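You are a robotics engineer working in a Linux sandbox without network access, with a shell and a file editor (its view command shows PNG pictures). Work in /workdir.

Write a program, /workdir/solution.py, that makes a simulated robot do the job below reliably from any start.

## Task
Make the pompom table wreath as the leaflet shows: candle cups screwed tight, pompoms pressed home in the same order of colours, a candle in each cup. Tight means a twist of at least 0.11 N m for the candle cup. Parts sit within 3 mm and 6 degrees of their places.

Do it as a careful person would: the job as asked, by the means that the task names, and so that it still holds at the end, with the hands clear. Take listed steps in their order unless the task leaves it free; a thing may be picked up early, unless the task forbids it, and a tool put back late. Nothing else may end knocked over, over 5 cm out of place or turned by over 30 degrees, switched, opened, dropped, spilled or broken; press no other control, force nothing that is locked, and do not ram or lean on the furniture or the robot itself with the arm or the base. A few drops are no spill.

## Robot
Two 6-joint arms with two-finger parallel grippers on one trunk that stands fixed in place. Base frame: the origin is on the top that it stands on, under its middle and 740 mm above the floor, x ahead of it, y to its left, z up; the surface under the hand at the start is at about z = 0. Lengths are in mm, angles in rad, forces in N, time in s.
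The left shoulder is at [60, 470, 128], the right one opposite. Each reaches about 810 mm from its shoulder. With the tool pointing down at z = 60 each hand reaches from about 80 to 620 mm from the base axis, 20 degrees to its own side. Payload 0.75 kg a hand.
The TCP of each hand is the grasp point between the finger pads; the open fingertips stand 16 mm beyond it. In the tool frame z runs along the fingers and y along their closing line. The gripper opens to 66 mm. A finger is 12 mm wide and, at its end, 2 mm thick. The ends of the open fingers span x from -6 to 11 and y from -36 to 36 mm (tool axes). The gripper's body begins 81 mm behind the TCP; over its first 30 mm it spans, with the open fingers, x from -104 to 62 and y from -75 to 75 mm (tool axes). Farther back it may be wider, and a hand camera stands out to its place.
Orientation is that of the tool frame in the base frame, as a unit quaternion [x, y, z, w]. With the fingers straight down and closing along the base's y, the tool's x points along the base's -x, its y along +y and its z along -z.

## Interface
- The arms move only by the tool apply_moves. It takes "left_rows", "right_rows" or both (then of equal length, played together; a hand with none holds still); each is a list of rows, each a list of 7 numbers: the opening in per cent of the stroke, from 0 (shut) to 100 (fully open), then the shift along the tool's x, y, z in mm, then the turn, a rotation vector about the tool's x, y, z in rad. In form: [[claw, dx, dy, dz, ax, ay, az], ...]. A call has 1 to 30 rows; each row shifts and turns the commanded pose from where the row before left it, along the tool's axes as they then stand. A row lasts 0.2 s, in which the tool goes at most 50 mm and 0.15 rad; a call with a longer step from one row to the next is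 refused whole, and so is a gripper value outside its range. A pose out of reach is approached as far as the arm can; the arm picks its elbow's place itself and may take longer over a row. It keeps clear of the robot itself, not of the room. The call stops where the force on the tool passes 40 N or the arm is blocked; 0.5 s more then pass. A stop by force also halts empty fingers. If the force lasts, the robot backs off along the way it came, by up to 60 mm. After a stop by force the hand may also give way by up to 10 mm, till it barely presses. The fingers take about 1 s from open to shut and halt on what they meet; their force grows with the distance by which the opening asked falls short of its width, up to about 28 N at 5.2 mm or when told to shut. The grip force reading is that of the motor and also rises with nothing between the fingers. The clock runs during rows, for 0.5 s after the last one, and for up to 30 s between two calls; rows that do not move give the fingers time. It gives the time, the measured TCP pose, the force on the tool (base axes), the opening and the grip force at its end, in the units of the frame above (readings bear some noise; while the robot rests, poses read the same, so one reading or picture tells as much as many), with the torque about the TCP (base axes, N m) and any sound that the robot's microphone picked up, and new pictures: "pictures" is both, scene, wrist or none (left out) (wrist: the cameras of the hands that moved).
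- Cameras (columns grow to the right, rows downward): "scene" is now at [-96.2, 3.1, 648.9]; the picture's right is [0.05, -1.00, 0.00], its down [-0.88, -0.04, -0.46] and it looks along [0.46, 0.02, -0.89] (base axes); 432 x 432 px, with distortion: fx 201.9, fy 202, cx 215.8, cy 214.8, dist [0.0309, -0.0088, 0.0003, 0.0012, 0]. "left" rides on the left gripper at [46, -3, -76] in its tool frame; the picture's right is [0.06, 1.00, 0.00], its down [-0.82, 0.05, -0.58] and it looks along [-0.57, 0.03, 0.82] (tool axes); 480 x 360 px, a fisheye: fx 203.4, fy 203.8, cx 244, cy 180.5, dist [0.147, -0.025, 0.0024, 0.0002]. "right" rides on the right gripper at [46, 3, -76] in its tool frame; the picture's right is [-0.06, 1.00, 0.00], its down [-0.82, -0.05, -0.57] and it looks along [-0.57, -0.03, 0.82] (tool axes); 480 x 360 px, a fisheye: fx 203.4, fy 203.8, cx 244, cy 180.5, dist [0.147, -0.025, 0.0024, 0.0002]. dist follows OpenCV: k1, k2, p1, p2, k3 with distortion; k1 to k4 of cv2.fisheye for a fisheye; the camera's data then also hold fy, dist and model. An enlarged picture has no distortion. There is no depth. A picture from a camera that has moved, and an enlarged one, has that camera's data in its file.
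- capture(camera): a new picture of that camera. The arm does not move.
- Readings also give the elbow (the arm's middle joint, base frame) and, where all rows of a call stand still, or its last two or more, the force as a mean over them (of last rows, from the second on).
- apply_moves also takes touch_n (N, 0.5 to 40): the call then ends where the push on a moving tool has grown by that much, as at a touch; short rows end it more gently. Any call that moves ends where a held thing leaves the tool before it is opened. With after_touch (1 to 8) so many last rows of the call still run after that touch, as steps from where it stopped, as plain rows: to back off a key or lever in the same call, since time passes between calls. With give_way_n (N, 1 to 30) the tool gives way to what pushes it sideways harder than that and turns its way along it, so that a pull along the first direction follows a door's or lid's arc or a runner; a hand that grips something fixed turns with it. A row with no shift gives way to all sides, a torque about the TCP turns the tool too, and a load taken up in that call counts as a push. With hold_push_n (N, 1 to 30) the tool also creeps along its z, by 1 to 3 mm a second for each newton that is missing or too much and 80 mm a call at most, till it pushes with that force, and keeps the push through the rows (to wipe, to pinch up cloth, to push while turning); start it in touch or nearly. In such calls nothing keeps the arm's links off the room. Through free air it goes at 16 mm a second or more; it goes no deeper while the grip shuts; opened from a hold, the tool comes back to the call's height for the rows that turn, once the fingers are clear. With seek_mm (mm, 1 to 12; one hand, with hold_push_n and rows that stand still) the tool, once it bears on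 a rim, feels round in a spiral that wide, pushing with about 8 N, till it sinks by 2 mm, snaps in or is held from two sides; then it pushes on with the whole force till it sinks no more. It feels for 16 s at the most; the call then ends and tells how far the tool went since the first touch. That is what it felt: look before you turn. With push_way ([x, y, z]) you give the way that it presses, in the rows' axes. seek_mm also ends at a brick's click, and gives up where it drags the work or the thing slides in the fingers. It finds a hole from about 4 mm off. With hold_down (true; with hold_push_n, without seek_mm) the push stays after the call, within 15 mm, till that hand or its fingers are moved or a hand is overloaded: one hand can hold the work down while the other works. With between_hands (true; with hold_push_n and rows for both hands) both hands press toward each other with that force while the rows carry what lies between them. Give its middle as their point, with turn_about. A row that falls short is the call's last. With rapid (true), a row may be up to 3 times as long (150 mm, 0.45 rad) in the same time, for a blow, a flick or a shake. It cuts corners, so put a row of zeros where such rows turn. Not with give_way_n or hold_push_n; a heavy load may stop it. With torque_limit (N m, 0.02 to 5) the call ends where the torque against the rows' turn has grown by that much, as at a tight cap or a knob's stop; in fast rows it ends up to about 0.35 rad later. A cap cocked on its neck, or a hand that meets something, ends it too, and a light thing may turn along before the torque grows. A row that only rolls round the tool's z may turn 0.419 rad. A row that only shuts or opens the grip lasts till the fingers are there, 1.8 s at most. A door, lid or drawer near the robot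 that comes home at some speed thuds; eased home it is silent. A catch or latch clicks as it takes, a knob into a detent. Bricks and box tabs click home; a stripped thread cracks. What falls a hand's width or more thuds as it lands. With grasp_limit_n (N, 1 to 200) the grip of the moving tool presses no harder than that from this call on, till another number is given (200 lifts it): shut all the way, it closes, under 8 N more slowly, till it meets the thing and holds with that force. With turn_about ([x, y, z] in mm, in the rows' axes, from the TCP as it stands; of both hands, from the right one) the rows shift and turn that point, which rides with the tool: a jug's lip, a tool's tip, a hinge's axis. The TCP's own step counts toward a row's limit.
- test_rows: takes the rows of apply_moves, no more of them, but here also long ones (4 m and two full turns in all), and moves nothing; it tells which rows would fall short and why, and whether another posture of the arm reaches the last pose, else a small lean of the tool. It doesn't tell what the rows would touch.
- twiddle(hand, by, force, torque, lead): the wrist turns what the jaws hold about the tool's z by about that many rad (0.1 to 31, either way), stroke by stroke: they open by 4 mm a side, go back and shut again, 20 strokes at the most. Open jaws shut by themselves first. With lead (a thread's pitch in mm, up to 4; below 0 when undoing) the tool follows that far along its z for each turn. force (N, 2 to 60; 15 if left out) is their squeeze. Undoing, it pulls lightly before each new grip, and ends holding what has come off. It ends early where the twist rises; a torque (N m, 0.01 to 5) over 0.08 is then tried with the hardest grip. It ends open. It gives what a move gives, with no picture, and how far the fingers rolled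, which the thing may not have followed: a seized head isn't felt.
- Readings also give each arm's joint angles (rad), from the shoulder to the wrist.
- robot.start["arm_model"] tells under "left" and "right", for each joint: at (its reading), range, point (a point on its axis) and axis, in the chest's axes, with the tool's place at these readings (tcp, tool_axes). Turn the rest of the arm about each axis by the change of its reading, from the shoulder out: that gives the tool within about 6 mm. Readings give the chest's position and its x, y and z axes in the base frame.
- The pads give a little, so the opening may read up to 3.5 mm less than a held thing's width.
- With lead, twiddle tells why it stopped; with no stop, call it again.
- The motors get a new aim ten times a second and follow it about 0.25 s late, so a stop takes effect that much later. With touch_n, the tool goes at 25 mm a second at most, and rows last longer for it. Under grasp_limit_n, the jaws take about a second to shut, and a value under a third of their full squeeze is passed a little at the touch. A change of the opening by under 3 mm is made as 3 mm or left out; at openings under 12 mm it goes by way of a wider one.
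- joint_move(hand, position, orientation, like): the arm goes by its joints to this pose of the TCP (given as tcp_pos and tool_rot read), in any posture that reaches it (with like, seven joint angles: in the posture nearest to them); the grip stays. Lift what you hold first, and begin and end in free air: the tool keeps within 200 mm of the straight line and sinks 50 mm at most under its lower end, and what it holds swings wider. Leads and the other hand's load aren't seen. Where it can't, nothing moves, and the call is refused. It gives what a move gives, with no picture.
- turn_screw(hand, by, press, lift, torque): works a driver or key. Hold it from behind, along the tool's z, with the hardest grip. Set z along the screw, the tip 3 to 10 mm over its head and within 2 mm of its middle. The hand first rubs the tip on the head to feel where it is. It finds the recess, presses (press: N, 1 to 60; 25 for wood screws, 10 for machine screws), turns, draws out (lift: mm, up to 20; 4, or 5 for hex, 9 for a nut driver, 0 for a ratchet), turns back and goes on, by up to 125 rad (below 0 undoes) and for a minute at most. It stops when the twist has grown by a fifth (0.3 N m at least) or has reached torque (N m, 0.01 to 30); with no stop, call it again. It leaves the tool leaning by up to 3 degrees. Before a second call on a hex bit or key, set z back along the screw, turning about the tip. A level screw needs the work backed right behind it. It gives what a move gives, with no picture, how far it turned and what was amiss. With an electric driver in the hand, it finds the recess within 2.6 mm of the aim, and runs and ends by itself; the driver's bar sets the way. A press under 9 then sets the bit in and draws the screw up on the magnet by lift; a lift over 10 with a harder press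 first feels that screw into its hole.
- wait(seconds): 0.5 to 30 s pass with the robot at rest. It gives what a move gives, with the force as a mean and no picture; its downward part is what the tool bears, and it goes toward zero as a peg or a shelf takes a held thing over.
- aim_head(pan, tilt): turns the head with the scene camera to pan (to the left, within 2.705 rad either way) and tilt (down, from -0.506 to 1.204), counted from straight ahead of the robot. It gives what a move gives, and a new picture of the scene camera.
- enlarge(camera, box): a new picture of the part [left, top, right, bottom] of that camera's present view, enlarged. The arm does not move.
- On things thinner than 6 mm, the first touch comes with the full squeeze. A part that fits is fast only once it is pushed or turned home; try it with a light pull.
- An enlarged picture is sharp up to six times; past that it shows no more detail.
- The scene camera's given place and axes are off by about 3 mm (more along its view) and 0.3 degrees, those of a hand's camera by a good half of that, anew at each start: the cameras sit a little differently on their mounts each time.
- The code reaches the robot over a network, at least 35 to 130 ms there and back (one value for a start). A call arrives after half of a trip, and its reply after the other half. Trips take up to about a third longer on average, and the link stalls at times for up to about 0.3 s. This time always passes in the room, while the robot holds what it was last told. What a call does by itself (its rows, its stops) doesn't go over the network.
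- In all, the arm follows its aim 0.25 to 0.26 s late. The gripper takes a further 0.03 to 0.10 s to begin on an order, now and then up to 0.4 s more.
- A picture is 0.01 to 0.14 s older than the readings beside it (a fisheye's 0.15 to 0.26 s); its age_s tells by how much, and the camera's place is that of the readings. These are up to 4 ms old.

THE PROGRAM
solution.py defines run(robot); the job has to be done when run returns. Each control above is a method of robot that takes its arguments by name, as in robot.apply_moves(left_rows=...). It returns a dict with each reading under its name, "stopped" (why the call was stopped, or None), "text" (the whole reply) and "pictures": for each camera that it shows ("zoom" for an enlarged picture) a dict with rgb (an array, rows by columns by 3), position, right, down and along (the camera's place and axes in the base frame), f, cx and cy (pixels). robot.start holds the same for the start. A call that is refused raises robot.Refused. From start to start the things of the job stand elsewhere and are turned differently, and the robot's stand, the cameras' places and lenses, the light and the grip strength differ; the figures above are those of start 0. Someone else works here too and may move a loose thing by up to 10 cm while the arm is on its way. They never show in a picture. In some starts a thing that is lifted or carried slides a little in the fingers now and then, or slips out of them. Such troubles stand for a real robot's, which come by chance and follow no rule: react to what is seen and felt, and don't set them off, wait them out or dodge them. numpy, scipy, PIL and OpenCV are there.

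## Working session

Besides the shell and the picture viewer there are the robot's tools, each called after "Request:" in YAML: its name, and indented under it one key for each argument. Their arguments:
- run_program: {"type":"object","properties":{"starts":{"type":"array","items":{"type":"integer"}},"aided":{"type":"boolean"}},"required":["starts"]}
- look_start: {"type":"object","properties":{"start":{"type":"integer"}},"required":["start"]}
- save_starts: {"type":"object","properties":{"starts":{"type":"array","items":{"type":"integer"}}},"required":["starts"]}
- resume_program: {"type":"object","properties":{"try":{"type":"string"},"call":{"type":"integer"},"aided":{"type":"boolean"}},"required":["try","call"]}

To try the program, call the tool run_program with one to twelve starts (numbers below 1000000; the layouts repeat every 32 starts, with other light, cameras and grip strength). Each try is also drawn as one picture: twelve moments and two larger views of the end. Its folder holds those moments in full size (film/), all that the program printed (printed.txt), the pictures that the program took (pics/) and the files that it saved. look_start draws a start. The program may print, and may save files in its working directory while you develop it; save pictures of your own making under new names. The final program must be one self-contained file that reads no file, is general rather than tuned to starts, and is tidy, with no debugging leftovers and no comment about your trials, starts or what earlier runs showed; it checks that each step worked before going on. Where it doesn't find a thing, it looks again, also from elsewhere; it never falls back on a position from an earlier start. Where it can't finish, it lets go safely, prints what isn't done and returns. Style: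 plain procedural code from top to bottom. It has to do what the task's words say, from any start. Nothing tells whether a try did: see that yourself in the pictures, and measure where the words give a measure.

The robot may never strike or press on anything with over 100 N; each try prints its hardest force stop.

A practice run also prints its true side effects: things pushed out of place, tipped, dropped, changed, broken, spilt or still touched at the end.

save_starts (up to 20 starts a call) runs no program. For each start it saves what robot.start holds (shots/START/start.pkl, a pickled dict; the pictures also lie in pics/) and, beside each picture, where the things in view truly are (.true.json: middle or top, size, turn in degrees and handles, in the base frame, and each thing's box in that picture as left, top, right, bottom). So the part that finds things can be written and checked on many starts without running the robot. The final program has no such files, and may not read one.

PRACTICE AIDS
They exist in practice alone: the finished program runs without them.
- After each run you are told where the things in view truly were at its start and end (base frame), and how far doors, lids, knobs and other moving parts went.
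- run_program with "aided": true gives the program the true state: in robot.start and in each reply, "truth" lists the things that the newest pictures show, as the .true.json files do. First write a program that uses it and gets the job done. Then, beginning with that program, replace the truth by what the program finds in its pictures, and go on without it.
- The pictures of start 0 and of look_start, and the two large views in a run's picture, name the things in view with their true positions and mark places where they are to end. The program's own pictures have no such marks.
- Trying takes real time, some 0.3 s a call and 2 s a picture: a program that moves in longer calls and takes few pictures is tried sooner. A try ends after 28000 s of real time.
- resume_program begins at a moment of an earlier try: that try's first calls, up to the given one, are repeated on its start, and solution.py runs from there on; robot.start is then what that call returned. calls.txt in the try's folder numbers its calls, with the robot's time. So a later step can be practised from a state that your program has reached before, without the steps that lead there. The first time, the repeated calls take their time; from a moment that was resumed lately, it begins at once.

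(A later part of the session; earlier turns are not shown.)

```bash
cd /workdir && wc -l src/*.py && cat mk.sh && cat dev/mode_all.py && cat dev/logwrap.py | head -150
```

```text
   182 src/a_geom.py
   204 src/b_move.py
   221 src/c_calib.py
   402 src/d_see.py
   271 src/e_plan.py
   282 src/f_find.py
   484 src/g_act.py
  2046 total
#!/bin/bash
# usage: mk.sh extra files...
cat src/*.py "$@" dev/logwrap.py > solution.py
DEV_CAP = 4500
def DEV_TODO(f, key):
    return None

import pickle as _pk, time as _tm, traceback as _tb
class _Log:
    def __init__(s, robot):
        s.r = robot; s.start = robot.start; s.Refused = robot.Refused; s.n = 0; s.truth = robot.start.get('truth') or []
        s.f = open('log.pkl', 'wb'); s.t0 = _tm.time(); s._put('start', {}, robot.start)
    def _put(s, name, kw, r):
        d = {k: v for k, v in r.items() if k != 'pictures'}
        d['pictures'] = {c: {a: b for a, b in p.items() if a != 'rgb'} for c, p in r.get('pictures', {}).items()}
        _pk.dump((s.n, name, kw, d, _tm.time() - s.t0), s.f); s.f.flush()
    def __getattr__(s, name):
        def call(**kw):
            if _tm.time() - s.t0 > DEV_CAP: raise TimeoutError('cap')
            try:
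                r = getattr(s.r, name)(**kw)
            except s.Refused as e:
                s.n += 1; s._put(name, kw, {'refused': str(e)}); raise
            s.n += 1; s._put(name, kw, r)
            if r.get('truth'): s.truth = r['truth']
            return r
        return call
_txt = None
def dbg(*a):
    global _txt
    if _txt is None: _txt = open('dbg.txt', 'w')
    import numpy as _np
    a = [_np.round(x, 2).tolist() if isinstance(x, _np.ndarray) else round(float(x), 3) if isinstance(x, (float, _np.floating)) else x for x in a]
    print(f'[{_L.n}]', *a, file=_txt, flush=True)
_kf = None
def keep(tag, *items):
    global _kf
    if _kf is None: _kf = open('keep.pkl', 'wb')
    out = []
    for x in items:
        if isinstance(x, dict): x = {k: v for k, v in x.items() if k not in ('rgb', 'covered')}
        elif hasattr(x, 'arms'): x = dict(origin=x.origin, yaw=x.yaw, ring=x.ring, things=x.things, placed=list(x.placed))
        out.append(x)
    _pk.dump((_L.n, tag, out), _kf); _kf.flush()
def describe(world, t):
    c = to_board(world, t.centre); T = np.degrees(np.arccos(np.clip(-t.axis[2], -1, 1)))
    return f"{t.kind[:3]}({c[0]:.1f},{c[1]:.1f},{c[2]:.1f}" + (f" T{T:.0f}/{np.degrees(np.arctan2(t.axis[1], t.axis[0])):.0f}" if T > 1 else "") + f" c{t.clarity:.1f})"
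def true_near(world, p):
    if not _L.start.get('truth'): return ''
    cy = max(t['centre'][1] for t in _L.start['truth'] if 'battery' in t['name']) - 365
    c = to_board(world, p)
    ts = [(np.array(t['centre']) - [384, cy, 0], t) for t in _L.truth]
    q, t = min(ts, key=lambda x: norm(x[0] - c))
    return f"TRUE({q[0]:.0f},{q[1]:.0f},{q[2]:.0f} T{t['tilt']}/{t['yaw']+90:.0f})" if norm(q - c) < 30 else ''
def dev_steps(world):
    global _W, STEPS_TODO
    _W = world
    import os
    key = tuple(round(x) for x in _L.start['right_tcp_pos'] + _L.start['left_tcp_pos'])
    todo = DEV_TODO(_L.start['pictures']['scene']['f'], key)
    if todo:
        global parts_left
        parts_left = lambda world: [(k, p) for k, p in todo if (k, p) not in world.done]
    return os.getcwd(), key, todo
def dev_give_up(world, part):
    dbg("GIVE UP", part); world.done.add(part); return True
_run = run
def run(robot):
    global _L
    _L = _Log(robot)
    try:
        _run(_L)
    except Exception:
        dbg(_tb.format_exc()); print(_tb.format_exc()[-40:])
    dbg('real time', _tm.time() - _L.t0, len(_W.placed))
    print(len(_W.placed))
```

```bash
cd /workdir && cat src/g_act.py
```

```text
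# ---------------------------------------------------------------------------------------------------------------------
# The work itself.

THREAD = 6 * np.pi
TIGHT = 0.26
LAST_ROLL = 2.9
PATIENCE = 24
# How far a part's end goes into its place by hand: all the way, far enough to stop, and at the least.
DEPTHS = {"cup": (7, 5.5, 5.5), "candle": (26, 30, 16.5), "ball": (11, 9, 6.5)}
# Where a peg is tried round a hole, and how it is rocked there: along the camera's line of sight and across it.
PECKS = 1.8 * np.array([[0, 0], [1, 0], [-1, 0], [0, 1], [0, -1], [2, 0], [-2, 0], [1, 1], [-1, -1], [1, -1], [-1, 1]])
ROCKS = np.array([[0, 0], [0, 0.11], [0, -0.11], [0.08, 0], [-0.08, 0]])


def choose_pick(world, things, place, arms):
    """The best plan to pick up one of these things, with less and less room to spare; None if there is none."""
    for world.least_gap in (0.0, -2.5, -5.0):
        plans = []
        for thing in things:
            for arm in arms:
                if thing.centre[1] * SIDE[arm.hand] > -110:
                    plan = plan_pick(world, arm, thing, place)
                    plan.cost += 12 * (arm.hand != hand_for(world, place, arm.hand)) + 3 * (thing.clarity < 1.0)
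                    plans.append(plan)
        best = min(plans, key=lambda plan: plan.cost, default=None)
        if best is not None and np.isfinite(best.cost):
            return best
    return None


def pick_up(world, plan, place):
    """Look from above till the plan suits what is seen, then go down, grip and lift."""
    arm, thing = take_turn(world, plan.arm.hand), plan.thing
    world.failures.append((thing.centre.copy(), plan.frame))
    for _ in range(4):
        dbg("PICK", arm.hand, describe(world, thing), plan.cost, plan.direct, slant_of(plan.load.axis), plan.load.axis[1], world.least_gap)
        arm.claw = claw_for(OPENING[thing.kind] + world.least_gap)
        travel(world, arm, plan.frame, plan.tcp + HOVER[thing.kind] * UP)
        thing = look_again(world, arm, thing)
        plan = choose_pick(world, [thing], place, [arm])
        if plan is None:
            raise Trouble(f"the {thing.kind} part can't be gripped where it lies")
        hover = joints_for(arm, plan.frame, plan.tcp + HOVER[thing.kind] * UP)
        if np.abs(hover - arm.q).max() < 0.45 and norm((plan.tcp - tool_pose(arm)[1])[:2]) < 25:
            break
    arm.claw, world.failures[-1] = claw_for(OPENING[thing.kind] + world.least_gap), (thing.centre.copy(), plan.frame)
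    if np.abs(hover - arm.q).max() > 0.02:
        travel(world, arm, plan.frame, plan.tcp + HOVER[thing.kind] * UP)
    go_straight(arm, plan.frame, plan.tcp + 4 * UP, 0.4)
    close_in(arm, plan.frame, plan.tcp, plan.load.centre, 1.2)
    frame, tcp = tool_pose(arm)
    set_claw(arm, 0)
    dbg("grip", arm.width, plan.direct, slant_of(plan.load.axis), tcp - plan.tcp)
    if abs(arm.width - WIDTH[thing.kind]) > 4.5:
        raise Trouble(f"the grip missed the {thing.kind} part")
    rise(arm, 27, 0.25)
    dbg("lifted", tool_pose(arm)[1] - tcp)
    if tool_pose(arm)[1][2] < tcp[2] + 15:
        go_straight(arm, frame, tcp, 0.15)
        raise Trouble(f"the {thing.kind} part is stuck")
    forget(world, thing)
    arm.load = make_thing(thing.kind, frame.T @ (thing.centre - tcp) * [1, 0, 1], plan.load.axis)
    arm.misses = arm.blind = 0
    world.failures.pop()
    rise(arm, 35)


def in_the_way(world, kind, place):
    """The loose things that lie at a place on the ring."""
    seat = seat_of(world, kind, place)
    return [thing for thing in world.things if thing_gap(thing, seat.centre) < 33 and len(failures_at(world, thing)) < 3]


def fetch(world, kind, place):
    """Pick up a part of this kind, or first a thing that is in the way."""
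    if missing(world, kind) > 0 and world.sweeps < 6:
        world.sweeps += 1
        sweep(world, kind)
    wanted = in_the_way(world, kind, place) or [thing for thing in world.things if thing.kind == kind]
    neighbours = [thing for thing in world.things if any(0 < thing_gap(thing, other.centre) < 65 for other in wanted)]
    for things in (wanted, [thing for thing in neighbours if thing.kind != "candle"], neighbours):
        goal = place if all(thing.kind == kind for thing in things) else 0
        plan = choose_pick(world, things, goal, world.arms.values())
        if plan is not None:
            return pick_up(world, plan, goal)
    raise Trouble(f"no {kind} part is in reach")


def let_go(arm, height):
    set_claw(arm, arm.width + 14)
    arm.load = None
    rise(arm, height)


def put_down(world, arm, place):
    world.least_gap = -2.5
    plan = plan_rest(world, arm, arm.load, place)
    if not np.isfinite(plan.cost):
        raise Trouble("no place to put the part down")
    dbg("REST", plan.cost, describe(world, plan.goal))
    travel(world, arm, plan.frame, plan.tcp + 60 * UP)
    go_straight(arm, plan.frame, plan.tcp + 8 * UP, 0.5)
    push_along(arm, plan.frame, np.zeros(3), [plan.tcp + z * UP for z in (5, 2, 0, -1, -1)], [0, 0, 0, 1, 1.5])
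    plan.goal.clarity = 1.0
    world.things.append(plan.goal)
    let_go(arm, 60)


def find_mouth(world, view, kind, place):
    """Where the hole, stud or cup for this part is, as a hand's view shows it; None if it doesn't."""
    if kind in COLOURS and HOLES.index(place) in view["holes"]:
        return at_height(view, view["holes"][HOLES.index(place)], RING_TOP - CHAMFER) + CHAMFER * UP
    if kind == "cup" and sum(hole < len(HOLES) for hole in view["holes"]) >= 2:
        return mouth_of(world, kind, place)
    if kind == "candle":
        cup = seat_of(world, "cup", place)
        layers = [("rim", colour_map(view, "rim", cup.centre))]
        centre, _, share = fit_outline(view, layers, cup.centre, cup.axis, np.diag([8, 8, 0.1]), [])
        dbg("rim", share, centre - cup.centre)
        if share > 0.45:
            world.ring = world.ring + np.r_[(centre - cup.centre)[:2], 0]
            return mouth_of(world, kind, place)
    return None


def depth_in(arm, mouth):
    return mouth[2] - place_of(arm, end_of(arm.load))[2]


def set_on(arm, frame, spot, force):
    """Lower the load's end onto a spot till it presses with this force or sinks in."""
    end = end_of(arm.load)
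    close_in(arm, frame, spot - frame @ end + 4 * UP, end)
    push_along(arm, frame, end, [spot + z * UP for z in (2, 0.5, -1, -1, -1, -1)], force * np.array([0, 0, 0.15, 0.45, 0.75, 1]))
    dbg("feel", place_of(arm, end) - spot, arm.reply[arm.hand + "_force"])


def ease_in(arm, frame, mouth, swings):
    """Push the load's end on into a mouth, rocked by one swing after the other while it sticks; tells whether it is in."""
    end, (full, enough, least) = end_of(arm.load), DEPTHS.get(arm.load.kind, DEPTHS["ball"])
    spot = np.r_[place_of(arm, end)[:2], mouth[2]]
    for swing in swings:
        before = -np.inf
        while before + 2 < depth_in(arm, mouth) < enough:
            before = depth_in(arm, mouth)
            depths = np.linspace(before, full if before > 4.5 else before + 4, 4)[[0, 1, 2, 3, 3, 3]]
            push_along(arm, turn(swing) @ frame, end, spot - np.outer(depths, UP), [2, 2, 3, 3, 4, 4])
            dbg("in", place_of(arm, end) - mouth, swing)
    return depth_in(arm, mouth) > least


def sticks_in(arm, frame, mouth):
    """Draw the load's end off a mouth. Where the ring comes along, set it down again and tell so."""
    end = end_of(arm.load)
    low = place_of(arm, end)
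    push_along(arm, frame, end, np.linspace(low, np.r_[low[:2], mouth[2] + 11], 5), np.zeros(5))
    dbg("out", place_of(arm, end) - mouth)
    if depth_in(arm, mouth) < -6:
        return False
    push_along(arm, frame, end, np.linspace(place_of(arm, end), low - 3 * UP, 5), [0, 0, 2, 4, 4])
    return True


def circle_in(arm, frame, mouth):
    """Set a cup on its stud and feel round in growing circles; tells whether it went in."""
    set_on(arm, frame, mouth, 7)
    for radius in (2.3, 3.4, 4.5):
        if depth_in(arm, mouth) < 4.5:
            circle = [[radius * np.cos(a), radius * np.sin(a), -1] for a in np.linspace(0, 2 * np.pi, 10)]
            push_along(arm, frame, end_of(arm.load), mouth + np.array(circle + [[0, 0, -1]] * 3), [3.5] * 11 + [6, 7])
            dbg("feel", place_of(arm, end_of(arm.load)) - mouth)
    return depth_in(arm, mouth) > 4.5 and ease_in(arm, frame, mouth, np.zeros((1, 3)))


def wobble_in(arm, frame, mouth):
    """Set a candle on its cup, swing it round its foot while it sticks and push it down; tells whether it is at the bottom."""
    angles = np.linspace(0, 4 * np.pi, 17)
    swings = ramp(np.minimum(angles, angles[::-1]), 0, 1.5)[:, None] * np.c_[np.cos(angles), np.sin(angles), 0 * angles]
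    set_on(arm, frame, mouth, 7)
    for again in range(3):
        depth = max(depth_in(arm, mouth), 1)
        if again or depth < 7:
            spots = mouth - np.outer(np.linspace(depth, depth + 2, len(angles)), UP)
            push_along(arm, turn((0.08 if depth < 7 else 0.025) * swings) @ frame, end_of(arm.load), spots, np.full(len(angles), 5))
            dbg("feel", place_of(arm, end_of(arm.load)) - mouth)
        if depth_in(arm, mouth) > 2.5 and ease_in(arm, frame, mouth, np.zeros((1, 3))):
            return True
    return False


def peck_in(arm, frame, mouth):
    """Try a pompom's peg on and round its hole, never dragging it over the wood; tells whether it went in."""
    ahead = unit(frame @ (end_of(arm.load) - arm.mount) * [1, 1, 0])
    ways, level, jams = np.array([ahead, np.cross(UP, ahead)]), 0.0, 0
    for peck in PECKS @ ways:
        set_on(arm, frame, mouth + peck, 5)
        if depth_in(arm, mouth) > level + 0.7:
            level, jams = min(depth_in(arm, mouth), 2.5), jams + 1
            if ease_in(arm, frame, mouth, ROCKS @ ways) or sticks_in(arm, frame, mouth):
                return True
            if jams == 2:
                break
        else:
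            push_along(arm, frame, end_of(arm.load), [mouth + peck + z * UP for z in (1, 5)], [0, 0])
    return False


def deliver(world, arm, place):
    """Bring the load to its place and let it in; a load that is badly held is put down instead."""
    kind, world.least_gap = arm.load.kind, -2.5
    plan = plan_delivery(world, arm, arm.load, place)
    if np.isfinite(plan.cost) and arm.misses < 2:
        show_load(world, arm, plan)
        arm.misses += 0 if measure_load(world, arm) else 2
        if kind == "cup" and np.isfinite(grip_cost(kind, arm.load.axis)):
            arm.load.axis = UP.copy()
        plan = plan_delivery(world, arm, arm.load, place)
    if not np.isfinite(plan.cost) or arm.misses >= 2 or in_the_way(world, kind, place):
        return put_down(world, arm, place)
    dbg("DELIVER", arm.hand, kind, place, plan.cost)
    show_place(world, arm, plan, place)
    mouth = find_mouth(world, look(world, arm), kind, place)
    if mouth is None:
        arm.blind += 1
        if arm.blind == 1:
            raise Trouble(f"the place for the {kind} part isn't where it was")
        mouth = mouth_of(world, kind, place)
    dbg("mouth", mouth - on_ring(world.ring, PLACES[place]), describe(world, load_in_room(arm)), true_near(world, load_in_room(arm).centre), plan.frame[:2, 0])
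    tcp = mouth - plan.frame @ end_of(arm.load)
    if norm((tcp - tool_pose(arm)[1])[:2]) > 7 or norm(turn_between(tool_pose(arm)[0], plan.frame)) > 0.1:
        travel(world, arm, plan.frame, tcp + 24 * UP)
    go_straight(arm, plan.frame, tcp + 7 * UP, 0.15)
    arm.snapped, arm.misses = False, arm.misses + 1
    ring_touched(world)
    if {"cup": circle_in, "candle": wobble_in}.get(kind, peck_in)(arm, plan.frame, mouth):
        world.placed[kind, place], arm.load = arm, None
        return fasten(world, kind, place, True)
    rise(arm, 28, 0.15)
    rise(arm, 25)


def screw_tight(arm):
    """Screw the gripped cup down in strokes of the wrist, the last part in small steps, till its twist is high."""
    side, cup = SIDE[arm.hand], tool_pose(arm)[1] * [1, 1, 0] + (RING_TOP + 23) * UP
    turned, twist, snug, wary = 0.0, 0.0, 0.0, 0.0
    while turned < THREAD + 9:
        room = LAST_ROLL + side * arm.q[5]
        if room < 0.25:
            set_claw(arm, 46)
            roll(arm, room - 2 * LAST_ROLL)
            frame = tool_pose(arm)[0]
            close_in(arm, turn(np.cross(frame[:, 2], -UP)) @ frame, cup, within=1.0)
            set_claw(arm, 0)
            if abs(arm.width - WIDTH["cup"]) > 4.5:
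                raise Trouble("the grip missed the cup")
            continue
        before = arm.q[5]
        if twist < 0.11 and wary <= turned < THREAD - 1.3:
            roll(arm, min(room, THREAD - 1 - turned), 1.0, torque_limit=0.12)
        else:
            roll(arm, 0.22 if twist < 0.11 else 0.1 if twist < 0.17 else 0.06, 1.0)
        turned += side * (before - arm.q[5])
        twist = arm.reply[arm.hand + "_ft_torque"][2]
        wary = turned + 1.2 if arm.reply["stopped"] else wary
        snug += side * (before - arm.q[5]) * (twist > 0.17)
        dbg("screw", turned, twist, arm.reply["stopped"] and "stop", place_of(arm, np.zeros(3)) - cup)
        if twist > TIGHT or snug > 0.6:
            return True
    return False


def press_home(world, arm, kind, place):
    """Press a pompom that stands in its hole down with the fingertips till it snaps in."""
    view, seat = look(world, arm), seat_of(world, kind, place)
    centre, _, share = fit_outline(view, edge_layers(view, kind, seat.centre, seat.axis), seat.centre, seat.axis, np.diag([8, 8, 3]), [])
    dbg("stands", share, centre - seat.centre, arm.snapped, true_near(world, centre))
    if share < 0.3 or norm((centre - seat.centre)[:2]) > 9:
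        return False
    frames = tool_frame(np.arange(0, 6.2, 0.26)[:, None], [0.2, 0.45, 0.7]).reshape(-1, 3, 3)
    tip, top = np.array([7.0, 0.0, 16.0]), seat.centre + BALL * UP
    others = [thing for thing in all_things(world) if norm(thing.centre - seat.centre) > 1]
    costs = pose_costs(world, arm, frames, top - frames @ tip, 1 + frames[:, 2, 2], 13, 18, others)
    frame = frames[costs.argmin()]
    arm.claw = claw_for(13)
    lean = (centre - seat.centre) * [1, 1, 0] * ramp(norm((centre - seat.centre)[:2]), 2, 5)
    travel(world, arm, frame, top + lean - frame @ tip + 18 * UP)
    close_in(arm, frame, top + lean - frame @ tip + 10 * UP, tip, 1.5)
    push_along(arm, frame, tip, top + np.outer([7, 4, 2, 0, 0, 0, 0, 0], UP) + np.outer([1, 1, 1, 0.6, 0.2, 0, 0, 0], lean),
               [0, 0, 1, 4, 9, 14, 17, 17])
    for force in (24, 30):
        dbg("press", place_of(arm, tip) - top, arm.reply[arm.hand + "_force"], arm.snapped)
        if not arm.snapped:
            push_along(arm, frame, tip, [top] * 3, [force - 3, force, force])
    push_along(arm, frame, tip, [top + z * UP for z in (0, 0, 3, 10, 22)], [10, 3, 0, 0, 0])
    return arm.snapped


def fasten(world, kind, place, in_hand):
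    """Finish a part that is at its place, still in the hand or left there before."""
    arm = take_turn(world, world.placed[kind, place].hand)
    seat = seat_of(world, kind, place)
    if kind == "cup":
        if not in_hand:
            plan = plan_put(world, arm, make_thing(kind, 6.5 * UP, UP), seat, 28)
            arm.claw = claw_for(48)
            travel(world, arm, plan.frame, plan.tcp + 45 * UP)
            look(world, arm)
            go_straight(arm, plan.frame, seat_of(world, kind, place).centre + 8 * UP, 0.3)
            set_claw(arm, 0)
        worked = abs(arm.width - WIDTH[kind]) < 4.5 and screw_tight(arm)
        let_go(arm, 55)
        ring_touched(world)
        look(world, arm)
    elif kind == "candle":
        worked = True
        let_go(arm, 100)
    else:
        if in_hand:
            let_go(arm, 50)
        else:
            look_from_above(world, arm, seat.centre)
        worked = press_home(world, arm, kind, place)
    dbg("FASTENED", kind, place, worked, arm.reply["clock"])
    if not worked:
        del world.placed[kind, place]
        raise Trouble(f"the {kind} part didn't go home")
    world.done.add((kind, place))


def ring_in_reach(world, kind, place):
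    """Slide the ring by its band if it has strayed, or a little if a hand can't stand upright over this stud."""
    arm, home = world.arms[hand_for(world, place, "left")], np.r_[world.origin[:2], world.yaw]
    upright = joints_for(arm, tool_frame(0), on_ring(world.ring, PLACES[place]) + 22 * UP)[2] > STRAIGHT_ELBOW + 0.41
    if norm((world.ring - home) * [1, 1, 120]) < 48 and (upright or kind != "cup"):
        return
    shifts = [np.array([x, y, a]) for x in range(-24, 1, 4) for y in range(-24, 25, 4) for a in np.arange(-0.2, 0.21, 0.05)]
    shoulders = np.array([shoulder_of(hand_for(world, stud, None)) for stud in STUDS])

    def strain(shift):
        spans = norm((on_ring(home + shift, PLACES[STUDS]) - shoulders)[:, :2])
        return 6 * max(spans.max() - 562, 0) ** 2 + norm(shift * [1, 1, 120]) ** 2

    goal = home + min(shifts, key=strain)
    angles = np.repeat(np.arange(0, 6.2, 0.196), 2)
    grips = np.c_[RING_RADIUS * np.cos(angles), RING_RADIUS * np.sin(angles), np.full(len(angles), RING_TOP + 2)]
    headings = angles + np.resize([np.pi / 2, -np.pi / 2], len(angles))
    take_turn(world, arm.hand)
    world.least_gap = 0.0
    costs = posture_cost(arm, joints_for(arm, tool_frame(headings + goal[2]), on_ring(goal, grips)))
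    costs = pose_costs(world, arm, tool_frame(headings + world.ring[2]), on_ring(world.ring, grips), costs, STROKE, 60, all_things(world))
    if not np.isfinite(costs.min()):
        return
    grip, heading = grips[costs.argmin()], headings[costs.argmin()]
    dbg("DRAG", world.ring - home, goal - home, grip)
    arm.claw = 100.0
    travel(world, arm, tool_frame(heading + world.ring[2]), on_ring(world.ring, grip) + 60 * UP)
    look(world, arm)
    go_straight(arm, tool_frame(heading + world.ring[2]), on_ring(world.ring, grip), 0.3)
    set_claw(arm, 0)
    rings = np.linspace(world.ring, goal, 12)
    follow(arm, joints_for(arm, tool_frame(heading + rings[:, 2]), np.array([on_ring(ring, grip) for ring in rings])), 0.12)
    world.ring, world.ring_spread = goal, np.diag([4.0, 4.0, 0.04]) ** 2
    let_go(arm, 70)
    look(world, arm)
    dbg("dragged", world.ring - home)


def work_on(world, kind, place):
    """Do the next thing toward having a part at this place."""
    holder = next((arm for arm in world.arms.values() if arm.load is not None), None)
    if (kind, place) in world.placed:
        fasten(world, kind, place, False)
    elif holder is None:
        ring_in_reach(world, kind, place)
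        fetch(world, kind, place)
    elif holder.load.kind == kind:
        deliver(world, holder, place)
    else:
        put_down(world, holder, 0)


def back_off(world):
    """After trouble, free the hands and lift them; one that still holds its part keeps it."""
    for arm in world.arms.values():
        if arm.load is not None:
            set_claw(arm, 0)
            if abs(arm.width - WIDTH[arm.load.kind]) > 6:
                arm.load = None
        if arm.load is None and arm.claw == 0:
            set_claw(arm, max(arm.width + 14, 30))
        if not arm.parked and tool_pose(arm)[1][2] < 170:
            rise(arm, min(180 - tool_pose(arm)[1][2], 90), 0.3)


def check_candles(world):
    """Strike out the candles that the scene camera doesn't show standing in their cups."""
    for arm in world.arms.values():
        park(world, arm)
    for place in [place for kind, place in world.placed if kind == "candle"]:
        candle = seat_of(world, "candle", place)
        wood = on_board(world, [-2, np.sign(PLACES[place, 1]) * 205, RACK_TOP])
        view = zoom_scene(world, np.concatenate([point + 30 * DIRECTIONS[::100] for point in (candle.centre, wood)]))
        if not shows_candle(view, candle, wood):
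            dbg("STRUCK", place)
            world.done.discard(("candle", place))
            del world.placed["candle", place]
            world.upset = True


def clear_view(world):
    for arm in world.arms.values():
        sync_aim(arm)
        follow(arm, np.linspace(arm.q, joints_for(arm, *park_pose(arm)), 20))
        arm.parked = True


def get_ready(world):
    """Find the board and the parts, and let both arms learn their errors."""
    clear_view(world)
    for tilt in (None, 1.0, 1.15, 0.85):
        if tilt is not None:
            world.robot.aim_head(pan=0.0, tilt=tilt)
        if find_board(world):
            break
    else:
        raise Trouble("the ring was not found")
    survey(world)
    for arm in world.arms.values():
        calibrate(world, arm)
    world.ready = True


def attempt(world, action, *arguments):
    """Try an action, taking stock anew if the one before ran into trouble; tells whether it went through."""
    try:
        if world.upset:
            back_off(world)
            if world.ready:
                survey(world)
            world.upset = False
        action(world, *arguments)
        return True
    except (Trouble, world.robot.Refused) as trouble:
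        dbg("TROUBLE", trouble)
        world.upset, world.trouble = True, str(trouble)
        return False


def parts_left(world):
    return [(kind, place) for kind, places in STEPS.items() for place in places if (kind, place) not in world.done]


def make_wreath(world):
    """Work through the leaflet's steps in their order, till all are done or one part has had too many tries."""
    effort = {}
    while parts_left(world):
        part = parts_left(world)[0]
        effort[part] = effort.get(part, 0) + (1 if attempt(world, work_on, *part) else 2)
        if not parts_left(world):
            attempt(world, check_candles)
        elif effort[part] > PATIENCE and part not in world.done:
            if dev_give_up(world, part): continue
            return


def clear_hands(world):
    for arm in world.arms.values():
        if arm.load is not None:
            put_down(world, arm, 0)
        park(world, arm)


def run(robot):
    world = SimpleNamespace(robot=robot, arms={hand: make_arm(robot, hand) for hand in ("right", "left")}, things=[],
                            placed={}, done=set(), failures=[], sweeps=0, least_gap=0.0, ready=False, upset=False, trouble="")
    dbg(dev_steps(world))
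    if any(attempt(world, get_ready) for _ in range(3)):
        make_wreath(world)
        any(attempt(world, clear_hands) for _ in range(3))
    if parts_left(world):
        print("Not done:", ", ".join(f"{kind} at place {place}" for kind, place in parts_left(world)))
        print("Last trouble:", world.trouble)
    else:
        print("The wreath is done.")
```

```bash
cd /workdir && cat src/e_plan.py
```

```text
# ---------------------------------------------------------------------------------------------------------------------
# Planning: what is in the way, and which grips and ways keep clear of it. An arm's load is a thing in the tool's axes.

WIDTH = {"cup": 31.0, "candle": 21.0, "green": 41.0, "red": 41.0, "silver": 41.0}
OPENING = {"cup": 48.0, "candle": 40.0, "green": 57.0, "red": 57.0, "silver": 57.0}
HOVER = {"cup": 65.0, "candle": 90.0, "green": 65.0, "red": 65.0, "silver": 65.0}
DESCENT = {"cup": 28.0, "candle": 65.0, "green": 32.0, "red": 32.0, "silver": 32.0}
# The slopes of its axis, in degrees from straight down, at which a part may be put down, each with its cost.
REST_SLOPES = {"cup": {0: 0, 15: 1, 90: 4, 45: 9, 135: 12, 180: 14}, "candle": {0: 0, 90: 1, 60: 9, 120: 12},
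               "ball": {68: 0, 90: 1.5, 45: 3, 112: 4, 20: 6, 0: 9, 150: 12}}
# The angles by which a gripped pompom's peg may point out of the fingers' middle plane.
SIDEWAYS = [0, 0.2, -0.2, 0.4, -0.4, 0.65, -0.65]
# Balls that cover the gripper's rail, cameras and wrist, as x, y, z and radius in the tool's axes.
HAND_BALLS = np.array([[x, y, -88, 19] for x in (-26, -2, 21) for y in np.linspace(-65, 65, 7)] + [[51, 0, -84, 20]]
                      + [[x, y, z, 26] for x, z in ((-100, -112), (-78, -122), (-100, -126)) for y in (-10, 10)]
                      + [[-8, 4, z, 48] for z in (-140, -195)], float)


def hand_balls(width, load=None):
    """Balls that cover a hand with its fingers this far open, and what it holds."""
    balls = []
    for z in (15, 8, 0, -10, -20, -30, -41, -53, -66):
        low, high, thick = finger_section(z)
        balls += [[x, side * (width / 2 + out), z, 1 + 0.04 * (16 - z)] for side in (-1, 1) for out in (0, thick)
                  for x in np.linspace(low, high, 2 + int((high - low) / 17))]
    if load is not None:
        stations = {"cup": [(0, 22)], "candle": [(t, 13) for t in range(-64, 45, 13)]}.get(load.kind, [(0, 22), (34, 4)])
        balls += [[*(load.centre + along * load.axis), radius] for along, radius in stations]
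    return np.r_[balls, HAND_BALLS]


def gap_from(outside):
    """Signed distance to a solid, from how far points lie outside each of its bounds."""
    outside = np.stack(np.broadcast_arrays(*outside), -1)
    return norm(np.maximum(outside, 0)) + np.minimum(outside.max(-1), 0)


def thing_gap(thing, points):
    radius, low, high = SHAPES[thing.kind]
    if thing.kind in COLOURS:
        return norm(points - thing.centre) - radius
    along = (points - thing.centre) @ thing.axis
    flame = 25 * (thing.kind == "candle")
    return gap_from([norm(points - thing.centre - along[..., None] * thing.axis) - radius - 1, low - flame - along, along - high])


def room_gap(world, points, things):
    """Distance of points from the table, what is fixed on it, the ring and these things."""
    local, z = to_board(world, points), points[..., 2]
    low, high = local.reshape(-1, 3).min(0) - 60, local.reshape(-1, 3).max(0) + 60
    gaps = [z, gap_from([np.abs(norm(points[..., :2] - world.ring[:2]) - RING_RADIUS) - 27, z - RING_TOP])]
    for blocks, margin in ((BLOCKS, 0), (CLUTTER, 4)):
        gaps += [gap_from([np.abs(local[..., 0] - x) - half[0], np.abs(local[..., 1] - y) - half[1], z - top]) - margin
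                 for (x, y), half, top in blocks if (np.add((x, y), half) > low[:2]).all() and (np.subtract((x, y), half) < high[:2]).all()]
    front = unit(np.cross(LEAFLET[3] - LEAFLET[0], LEAFLET[1] - LEAFLET[0]))
    gaps.append(gap_from([(local - LEAFLET[0]) @ front, np.abs(local[..., 1]) - LEAFLET[1, 1], z - LEAFLET[2, 2]]) - 6)
    gaps.append(norm(points[..., :2]) - 60)
    gaps += [gap_from([norm(points[..., :2] - shoulder_of(hand)[:2]) - 110, z - 180]) for hand in SIDE]
    gaps += [thing_gap(thing, points) for thing in things
             if (np.abs(to_board(world, thing.centre) - (low + high) / 2) < (high - low) / 2 + 40).all()]
    return np.min(gaps, 0)


def hand_gap(world, frames, tcps, balls, things):
    """The least clearance of a hand at each of these poses."""
    points = tcps[..., None, :] + balls[:, :3] @ np.swapaxes(frames, -1, -2)
    return (room_gap(world, points, things) - balls[:, 3]).min(-1)


def posture_cost(arm, q):
    """How awkward these joint angles are; infinite where the arm can't work safely."""
    knee, pitch = q[..., 2] - STRAIGHT_ELBOW, q[..., 4]
    out = norm(UPPER_ARM) * np.sin(q[..., 1] + STRAIGHT_ELBOW) + FOREARM * np.sin(q[..., 1] + q[..., 2])
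    fine = (((q > Q_LOW + 0.06) & (q < Q_HIGH - 0.06)).all(-1) & (knee > 0.22) & (pitch > 0.3) & (out > 170)
            & ((pitch < 1.65) | (np.abs(q[..., 5]) < 2.2)))
    cost = (ramp(knee, 0.55, 0.2) + ramp(pitch, 0.7, 0.3) + ramp(pitch, 1.6, 2.1) + ramp(np.abs(q[..., 3]), 0.8, 2.4)
            + 0.4 * ramp(np.abs(q[..., 5]), 1.0, 3.0))
    return np.where(fine, cost, np.inf)


def pose_costs(world, arm, frames, tcps, costs, width, height, things, wanted=1):
    """Costs of poses that are come down to from a height, raised by awkwardness and tightness.

    They are checked from the cheapest on, till so many clear ones are found; all others cost infinitely."""
    q = joints_for(arm, frames, tcps)
    costs = costs + posture_cost(arm, q) + 0.3 * posture_cost(arm, joints_for(arm, frames, tcps + height * UP))
    if not arm.parked:
        costs = costs + 0.4 * np.minimum(norm(np.nan_to_num(q - arm.q)), 1.5)
    order = np.argsort(costs)[:np.isfinite(costs).sum()]
    checked, balls = np.full(len(costs), np.inf), hand_balls(width)
    for first in range(0, len(order), 60):
        chunk = order[first:first + 60]
        gaps = np.full(len(chunk), np.inf)
        for up in np.linspace(0, height, int(height / 14) + 1):
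            if len(chunk):
                gaps = np.minimum(gaps, hand_gap(world, frames[chunk], tcps[chunk] + up * UP, balls, things))
                chunk, gaps = chunk[gaps > world.least_gap], gaps[gaps > world.least_gap]
        checked[chunk] = costs[chunk] + 2 * np.clip(1 - gaps / 5, 0, 3) ** 2
        if np.isfinite(checked).sum() >= wanted and checked.min() < costs[order[first]] + 1.5:
            break
    return checked


def frames_with(held, axis, count=48):
    """The tool frames in which what is held along the axes held points along axis."""
    def basis(a):
        side = unit(np.cross(a, [0.31, 0.59, 0.75]))
        return np.stack([a, side, np.cross(a, side)], -1)

    spins = turn(np.outer(np.arange(count) * 2 * np.pi / count, axis)) @ basis(axis)
    return spins @ np.swapaxes(basis(held), -1, -2)[..., None, :, :]


def slant_of(axis):
    """The angle in degrees by which a held axis points from the fingers toward the hand's camera."""
    return np.degrees(np.arctan2(axis[..., 0], axis[..., 2]))


def grip_cost(kind, axis):
    """How badly a part that is held along this axis suits being put in its place; infinite if it can't be."""
    low, best, high, sideways = {"cup": (-7, 0, 7, 0.1), "candle": (-10, 20, 60, 0.1)}.get(kind, (21, 33, 60, 0.45))
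    slant, side = slant_of(axis), np.abs(axis[..., 1])
    off = (slant - best) / np.where((slant < best) & (kind in COLOURS), 6, 16)
    return np.where((slant > low) & (slant < high) & (side < sideways), off ** 2 + 6 * side ** 2, np.inf)


def plan_put(world, arm, load, goal, height):
    """The best tool pose that holds the load as the thing goal lies, with its cost."""
    frames = frames_with(load.axis, goal.axis)
    tcps = goal.centre - frames @ load.centre
    costs = np.where(frames[:, 2, 2] < -0.4, 1.5 * frames[:, 2, 1] ** 2, np.inf)
    costs = pose_costs(world, arm, frames, tcps, costs, WIDTH[load.kind] + 10, height, all_things(world))
    best = costs.argmin()
    return SimpleNamespace(cost=costs[best], frame=frames[best], tcp=tcps[best], goal=goal)


def plan_delivery(world, arm, load, place):
    goal = seat_of(world, load.kind, place)
    goal.centre += (5 if load.kind in COLOURS else 0) * UP
    plan = plan_put(world, arm, load, goal, DESCENT[load.kind])
    plan.cost += grip_cost(load.kind, load.axis)
    return plan


def hand_for(world, place, hand):
    """The hand that serves a place; for one in the middle, the given hand."""
    y = PLACES[place, 1]
    return hand if abs(y) < 1 else "left" if y > 0 else "right"


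def plan_rest(world, arm, load, place):
    """Where and how to put the load down on the bare table, so that it can be taken up again in a better way."""
    taker = hand_for(world, place, arm.hand)
    spots = np.array([[x, y * SIDE[taker], 0] for x in (125, 150) for y in (250, 200, 150, 300)] if taker == arm.hand
                     else [[150, y, 0] for y in (0, 45, -45)], float)
    crowding = [sum(ramp(norm((thing.centre - spot)[:2]), 150, 50) ** 2 for thing in world.things) for spot in spots]
    spot = spots[np.argmin(np.array(crowding) + 0.01 * np.arange(len(spots)))]
    toward = np.arctan2(*(shoulder_of(taker) - spot)[1::-1])
    best = SimpleNamespace(cost=np.inf)
    for slope, cost in REST_SLOPES.get(load.kind, REST_SLOPES["ball"]).items():
        radius, _, length = SHAPES["peg" if load.kind in COLOURS else load.kind]
        reach = length * np.cos(np.radians(slope))
        height = 0.7 + max(max(reach, 0 if load.kind in COLOURS else -reach) + radius * np.sin(np.radians(slope)),
                           BALL * (load.kind in COLOURS))
        for veer in (0, 0.6, -0.6, 1.2, -1.2, 2.4, -2.4)[:1 + 6 * bool(slope % 180)]:
            if cost + abs(veer) < best.cost:
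                axis = tool_frame(toward + veer, np.radians(slope))[:, 2]
                plan = plan_put(world, arm, load, make_thing(load.kind, spot + height * UP, axis), 60)
                plan.cost += cost + abs(veer)
                best = plan if plan.cost < best.cost else best
    return best


def held_centres(thing, axes):
    """Where in the tool's axes a thing's centre is to lie when it is gripped along these axes."""
    if thing.kind in COLOURS:
        return np.broadcast_to([2.5, 0, 3], axes.shape)
    if abs(thing.axis[2]) < 0.5:
        return np.broadcast_to([2.5, 0, 6.5 if thing.kind == "cup" else 9], axes.shape)
    return ([0, 0, 0] if thing.kind == "cup" else [2, 0, 5]) - 6.5 * np.sign(thing.axis[2]) * axes


def failures_at(world, thing):
    """The tool frames with which picking up a thing that lay here has failed."""
    return [frame for spot, frame in world.failures if norm(thing.centre - spot) < 20]


def plan_pick(world, arm, thing, place):
    """The best way to pick a thing up: one that lets the arm put it in its place, else one to put it down better."""
    slants, sides = np.meshgrid(np.radians(np.arange(-176, 181, 8)), SIDEWAYS if thing.kind in COLOURS else [0])
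    axes = unit(np.stack([np.sin(slants), np.tan(sides), np.cos(slants)], -1).reshape(-1, 3))
    centres, frames = held_centres(thing, axes), frames_with(axes, thing.axis)
    grips = np.repeat(np.arange(len(axes)), frames.shape[1])
    frames = frames.reshape(-1, 3, 3)
    usable = (frames[:, 2, 2] < -0.5) & (np.abs(frames[:, 2, 1]) < 0.45)
    grips, frames = grips[usable], frames[usable]
    tcps = thing.centre - (frames @ centres[grips, :, None])[..., 0]
    leaning = 5 * frames[:, 2, 1] ** 2
    for failed in failures_at(world, thing):
        leaning += 2 + 6 * ramp(norm(turn_between(failed, frames)), 0.7, 0.2)
    suits = grip_cost(thing.kind, axes)[grips]
    plain = 0.4 * np.abs(slant_of(axes)[grips] - 40) / 45 + 3 * axes[grips, 1] ** 2 + (1 + frames[:, 2, 2])
    best = SimpleNamespace(cost=np.inf)
    for direct, costs in ((True, leaning + suits), (False, leaning + plain)):
        costs = pose_costs(world, arm, frames, tcps, costs, OPENING[thing.kind] + min(world.least_gap, 0), HOVER[thing.kind],
                           all_things(world), 30)
        tried = set()
        for k in np.argsort(costs)[:np.isfinite(costs).sum()]:
            start = costs[k] - suits[k] if direct else costs[k] + 6
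            if grips[k] in tried or start > best.cost or len(tried) == (12 if direct else 6):
                continue
            tried.add(grips[k])
            load = make_thing(thing.kind, centres[grips[k]], axes[grips[k]])
            cost = start + (plan_delivery if direct else plan_rest)(world, arm, load, place).cost
            if cost < best.cost:
                best = SimpleNamespace(cost=cost, arm=arm, thing=thing, frame=frames[k], tcp=tcps[k], load=load, direct=direct)
        if best.cost < 7:
            break
    return best


def plan_way(world, arm, goal):
    """A joint path to a posture, lifted by the shoulder just as high as it must be to keep clear, and its margin."""
    ends = np.array([arm.q, goal])
    tcps = chain(arm.hand, ends)[1]
    balls = hand_balls(max(arm.width, arm.claw * STROKE / 100), arm.load)
    best = None, -np.inf
    for level in (0, 100, 130, 160, 195, 235, 280, 330):
        lifts = np.clip((level - tcps[:, 2]) / norm((tcps - shoulder_of(arm.hand))[:, :2]), 0, 0.7)
        corners = np.r_[ends[:1], ends - np.outer(lifts, LIFT), ends[1:]]
        path = np.concatenate([np.linspace(a, b, int(np.abs(b - a).max() / 0.04) + 2) for a, b in zip(corners, corners[1:])])
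        frames, points = tool_pose(arm, path)
        gaps = hand_gap(world, frames, points, balls, all_things(world))
        along = np.r_[0, np.cumsum(norm(np.diff(points, axis=0)))]
        needed = np.minimum(np.minimum(gaps[0] + 0.3 * along, gaps[-1] + 0.3 * (along[-1] - along)) - 3, 18)
        if (gaps - needed).min() > best[1]:
            best = path, (gaps - needed).min()
        if best[1] >= 0:
            break
    return best


def travel(world, arm, frame, tcp):
    """Go to a pose by a clear way. Where there is none from here, rise first; where the arm falls short, go again."""
    goal = joints_for(arm, frame, tcp)
    if not np.isfinite(goal).all():
        raise Trouble("a pose is out of reach")
    for least in (-8, -12, -15):
        path, margin = plan_way(world, arm, goal)
        if margin < least:
            dbg("way", margin)
            rise(arm, 45)
            continue
        follow(arm, path)
        if np.abs(arm.q - goal).max() < 0.1:
            return
        dbg("short", arm.q, goal)
        sync_aim(arm)
    raise Trouble("the arm finds no way to a pose")


def park_pose(arm):
    return tool_frame(0), np.array([330, 520 * SIDE[arm.hand], 250])


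def park(world, arm):
    if not arm.parked:
        travel(world, arm, *park_pose(arm))
        arm.parked = True
```

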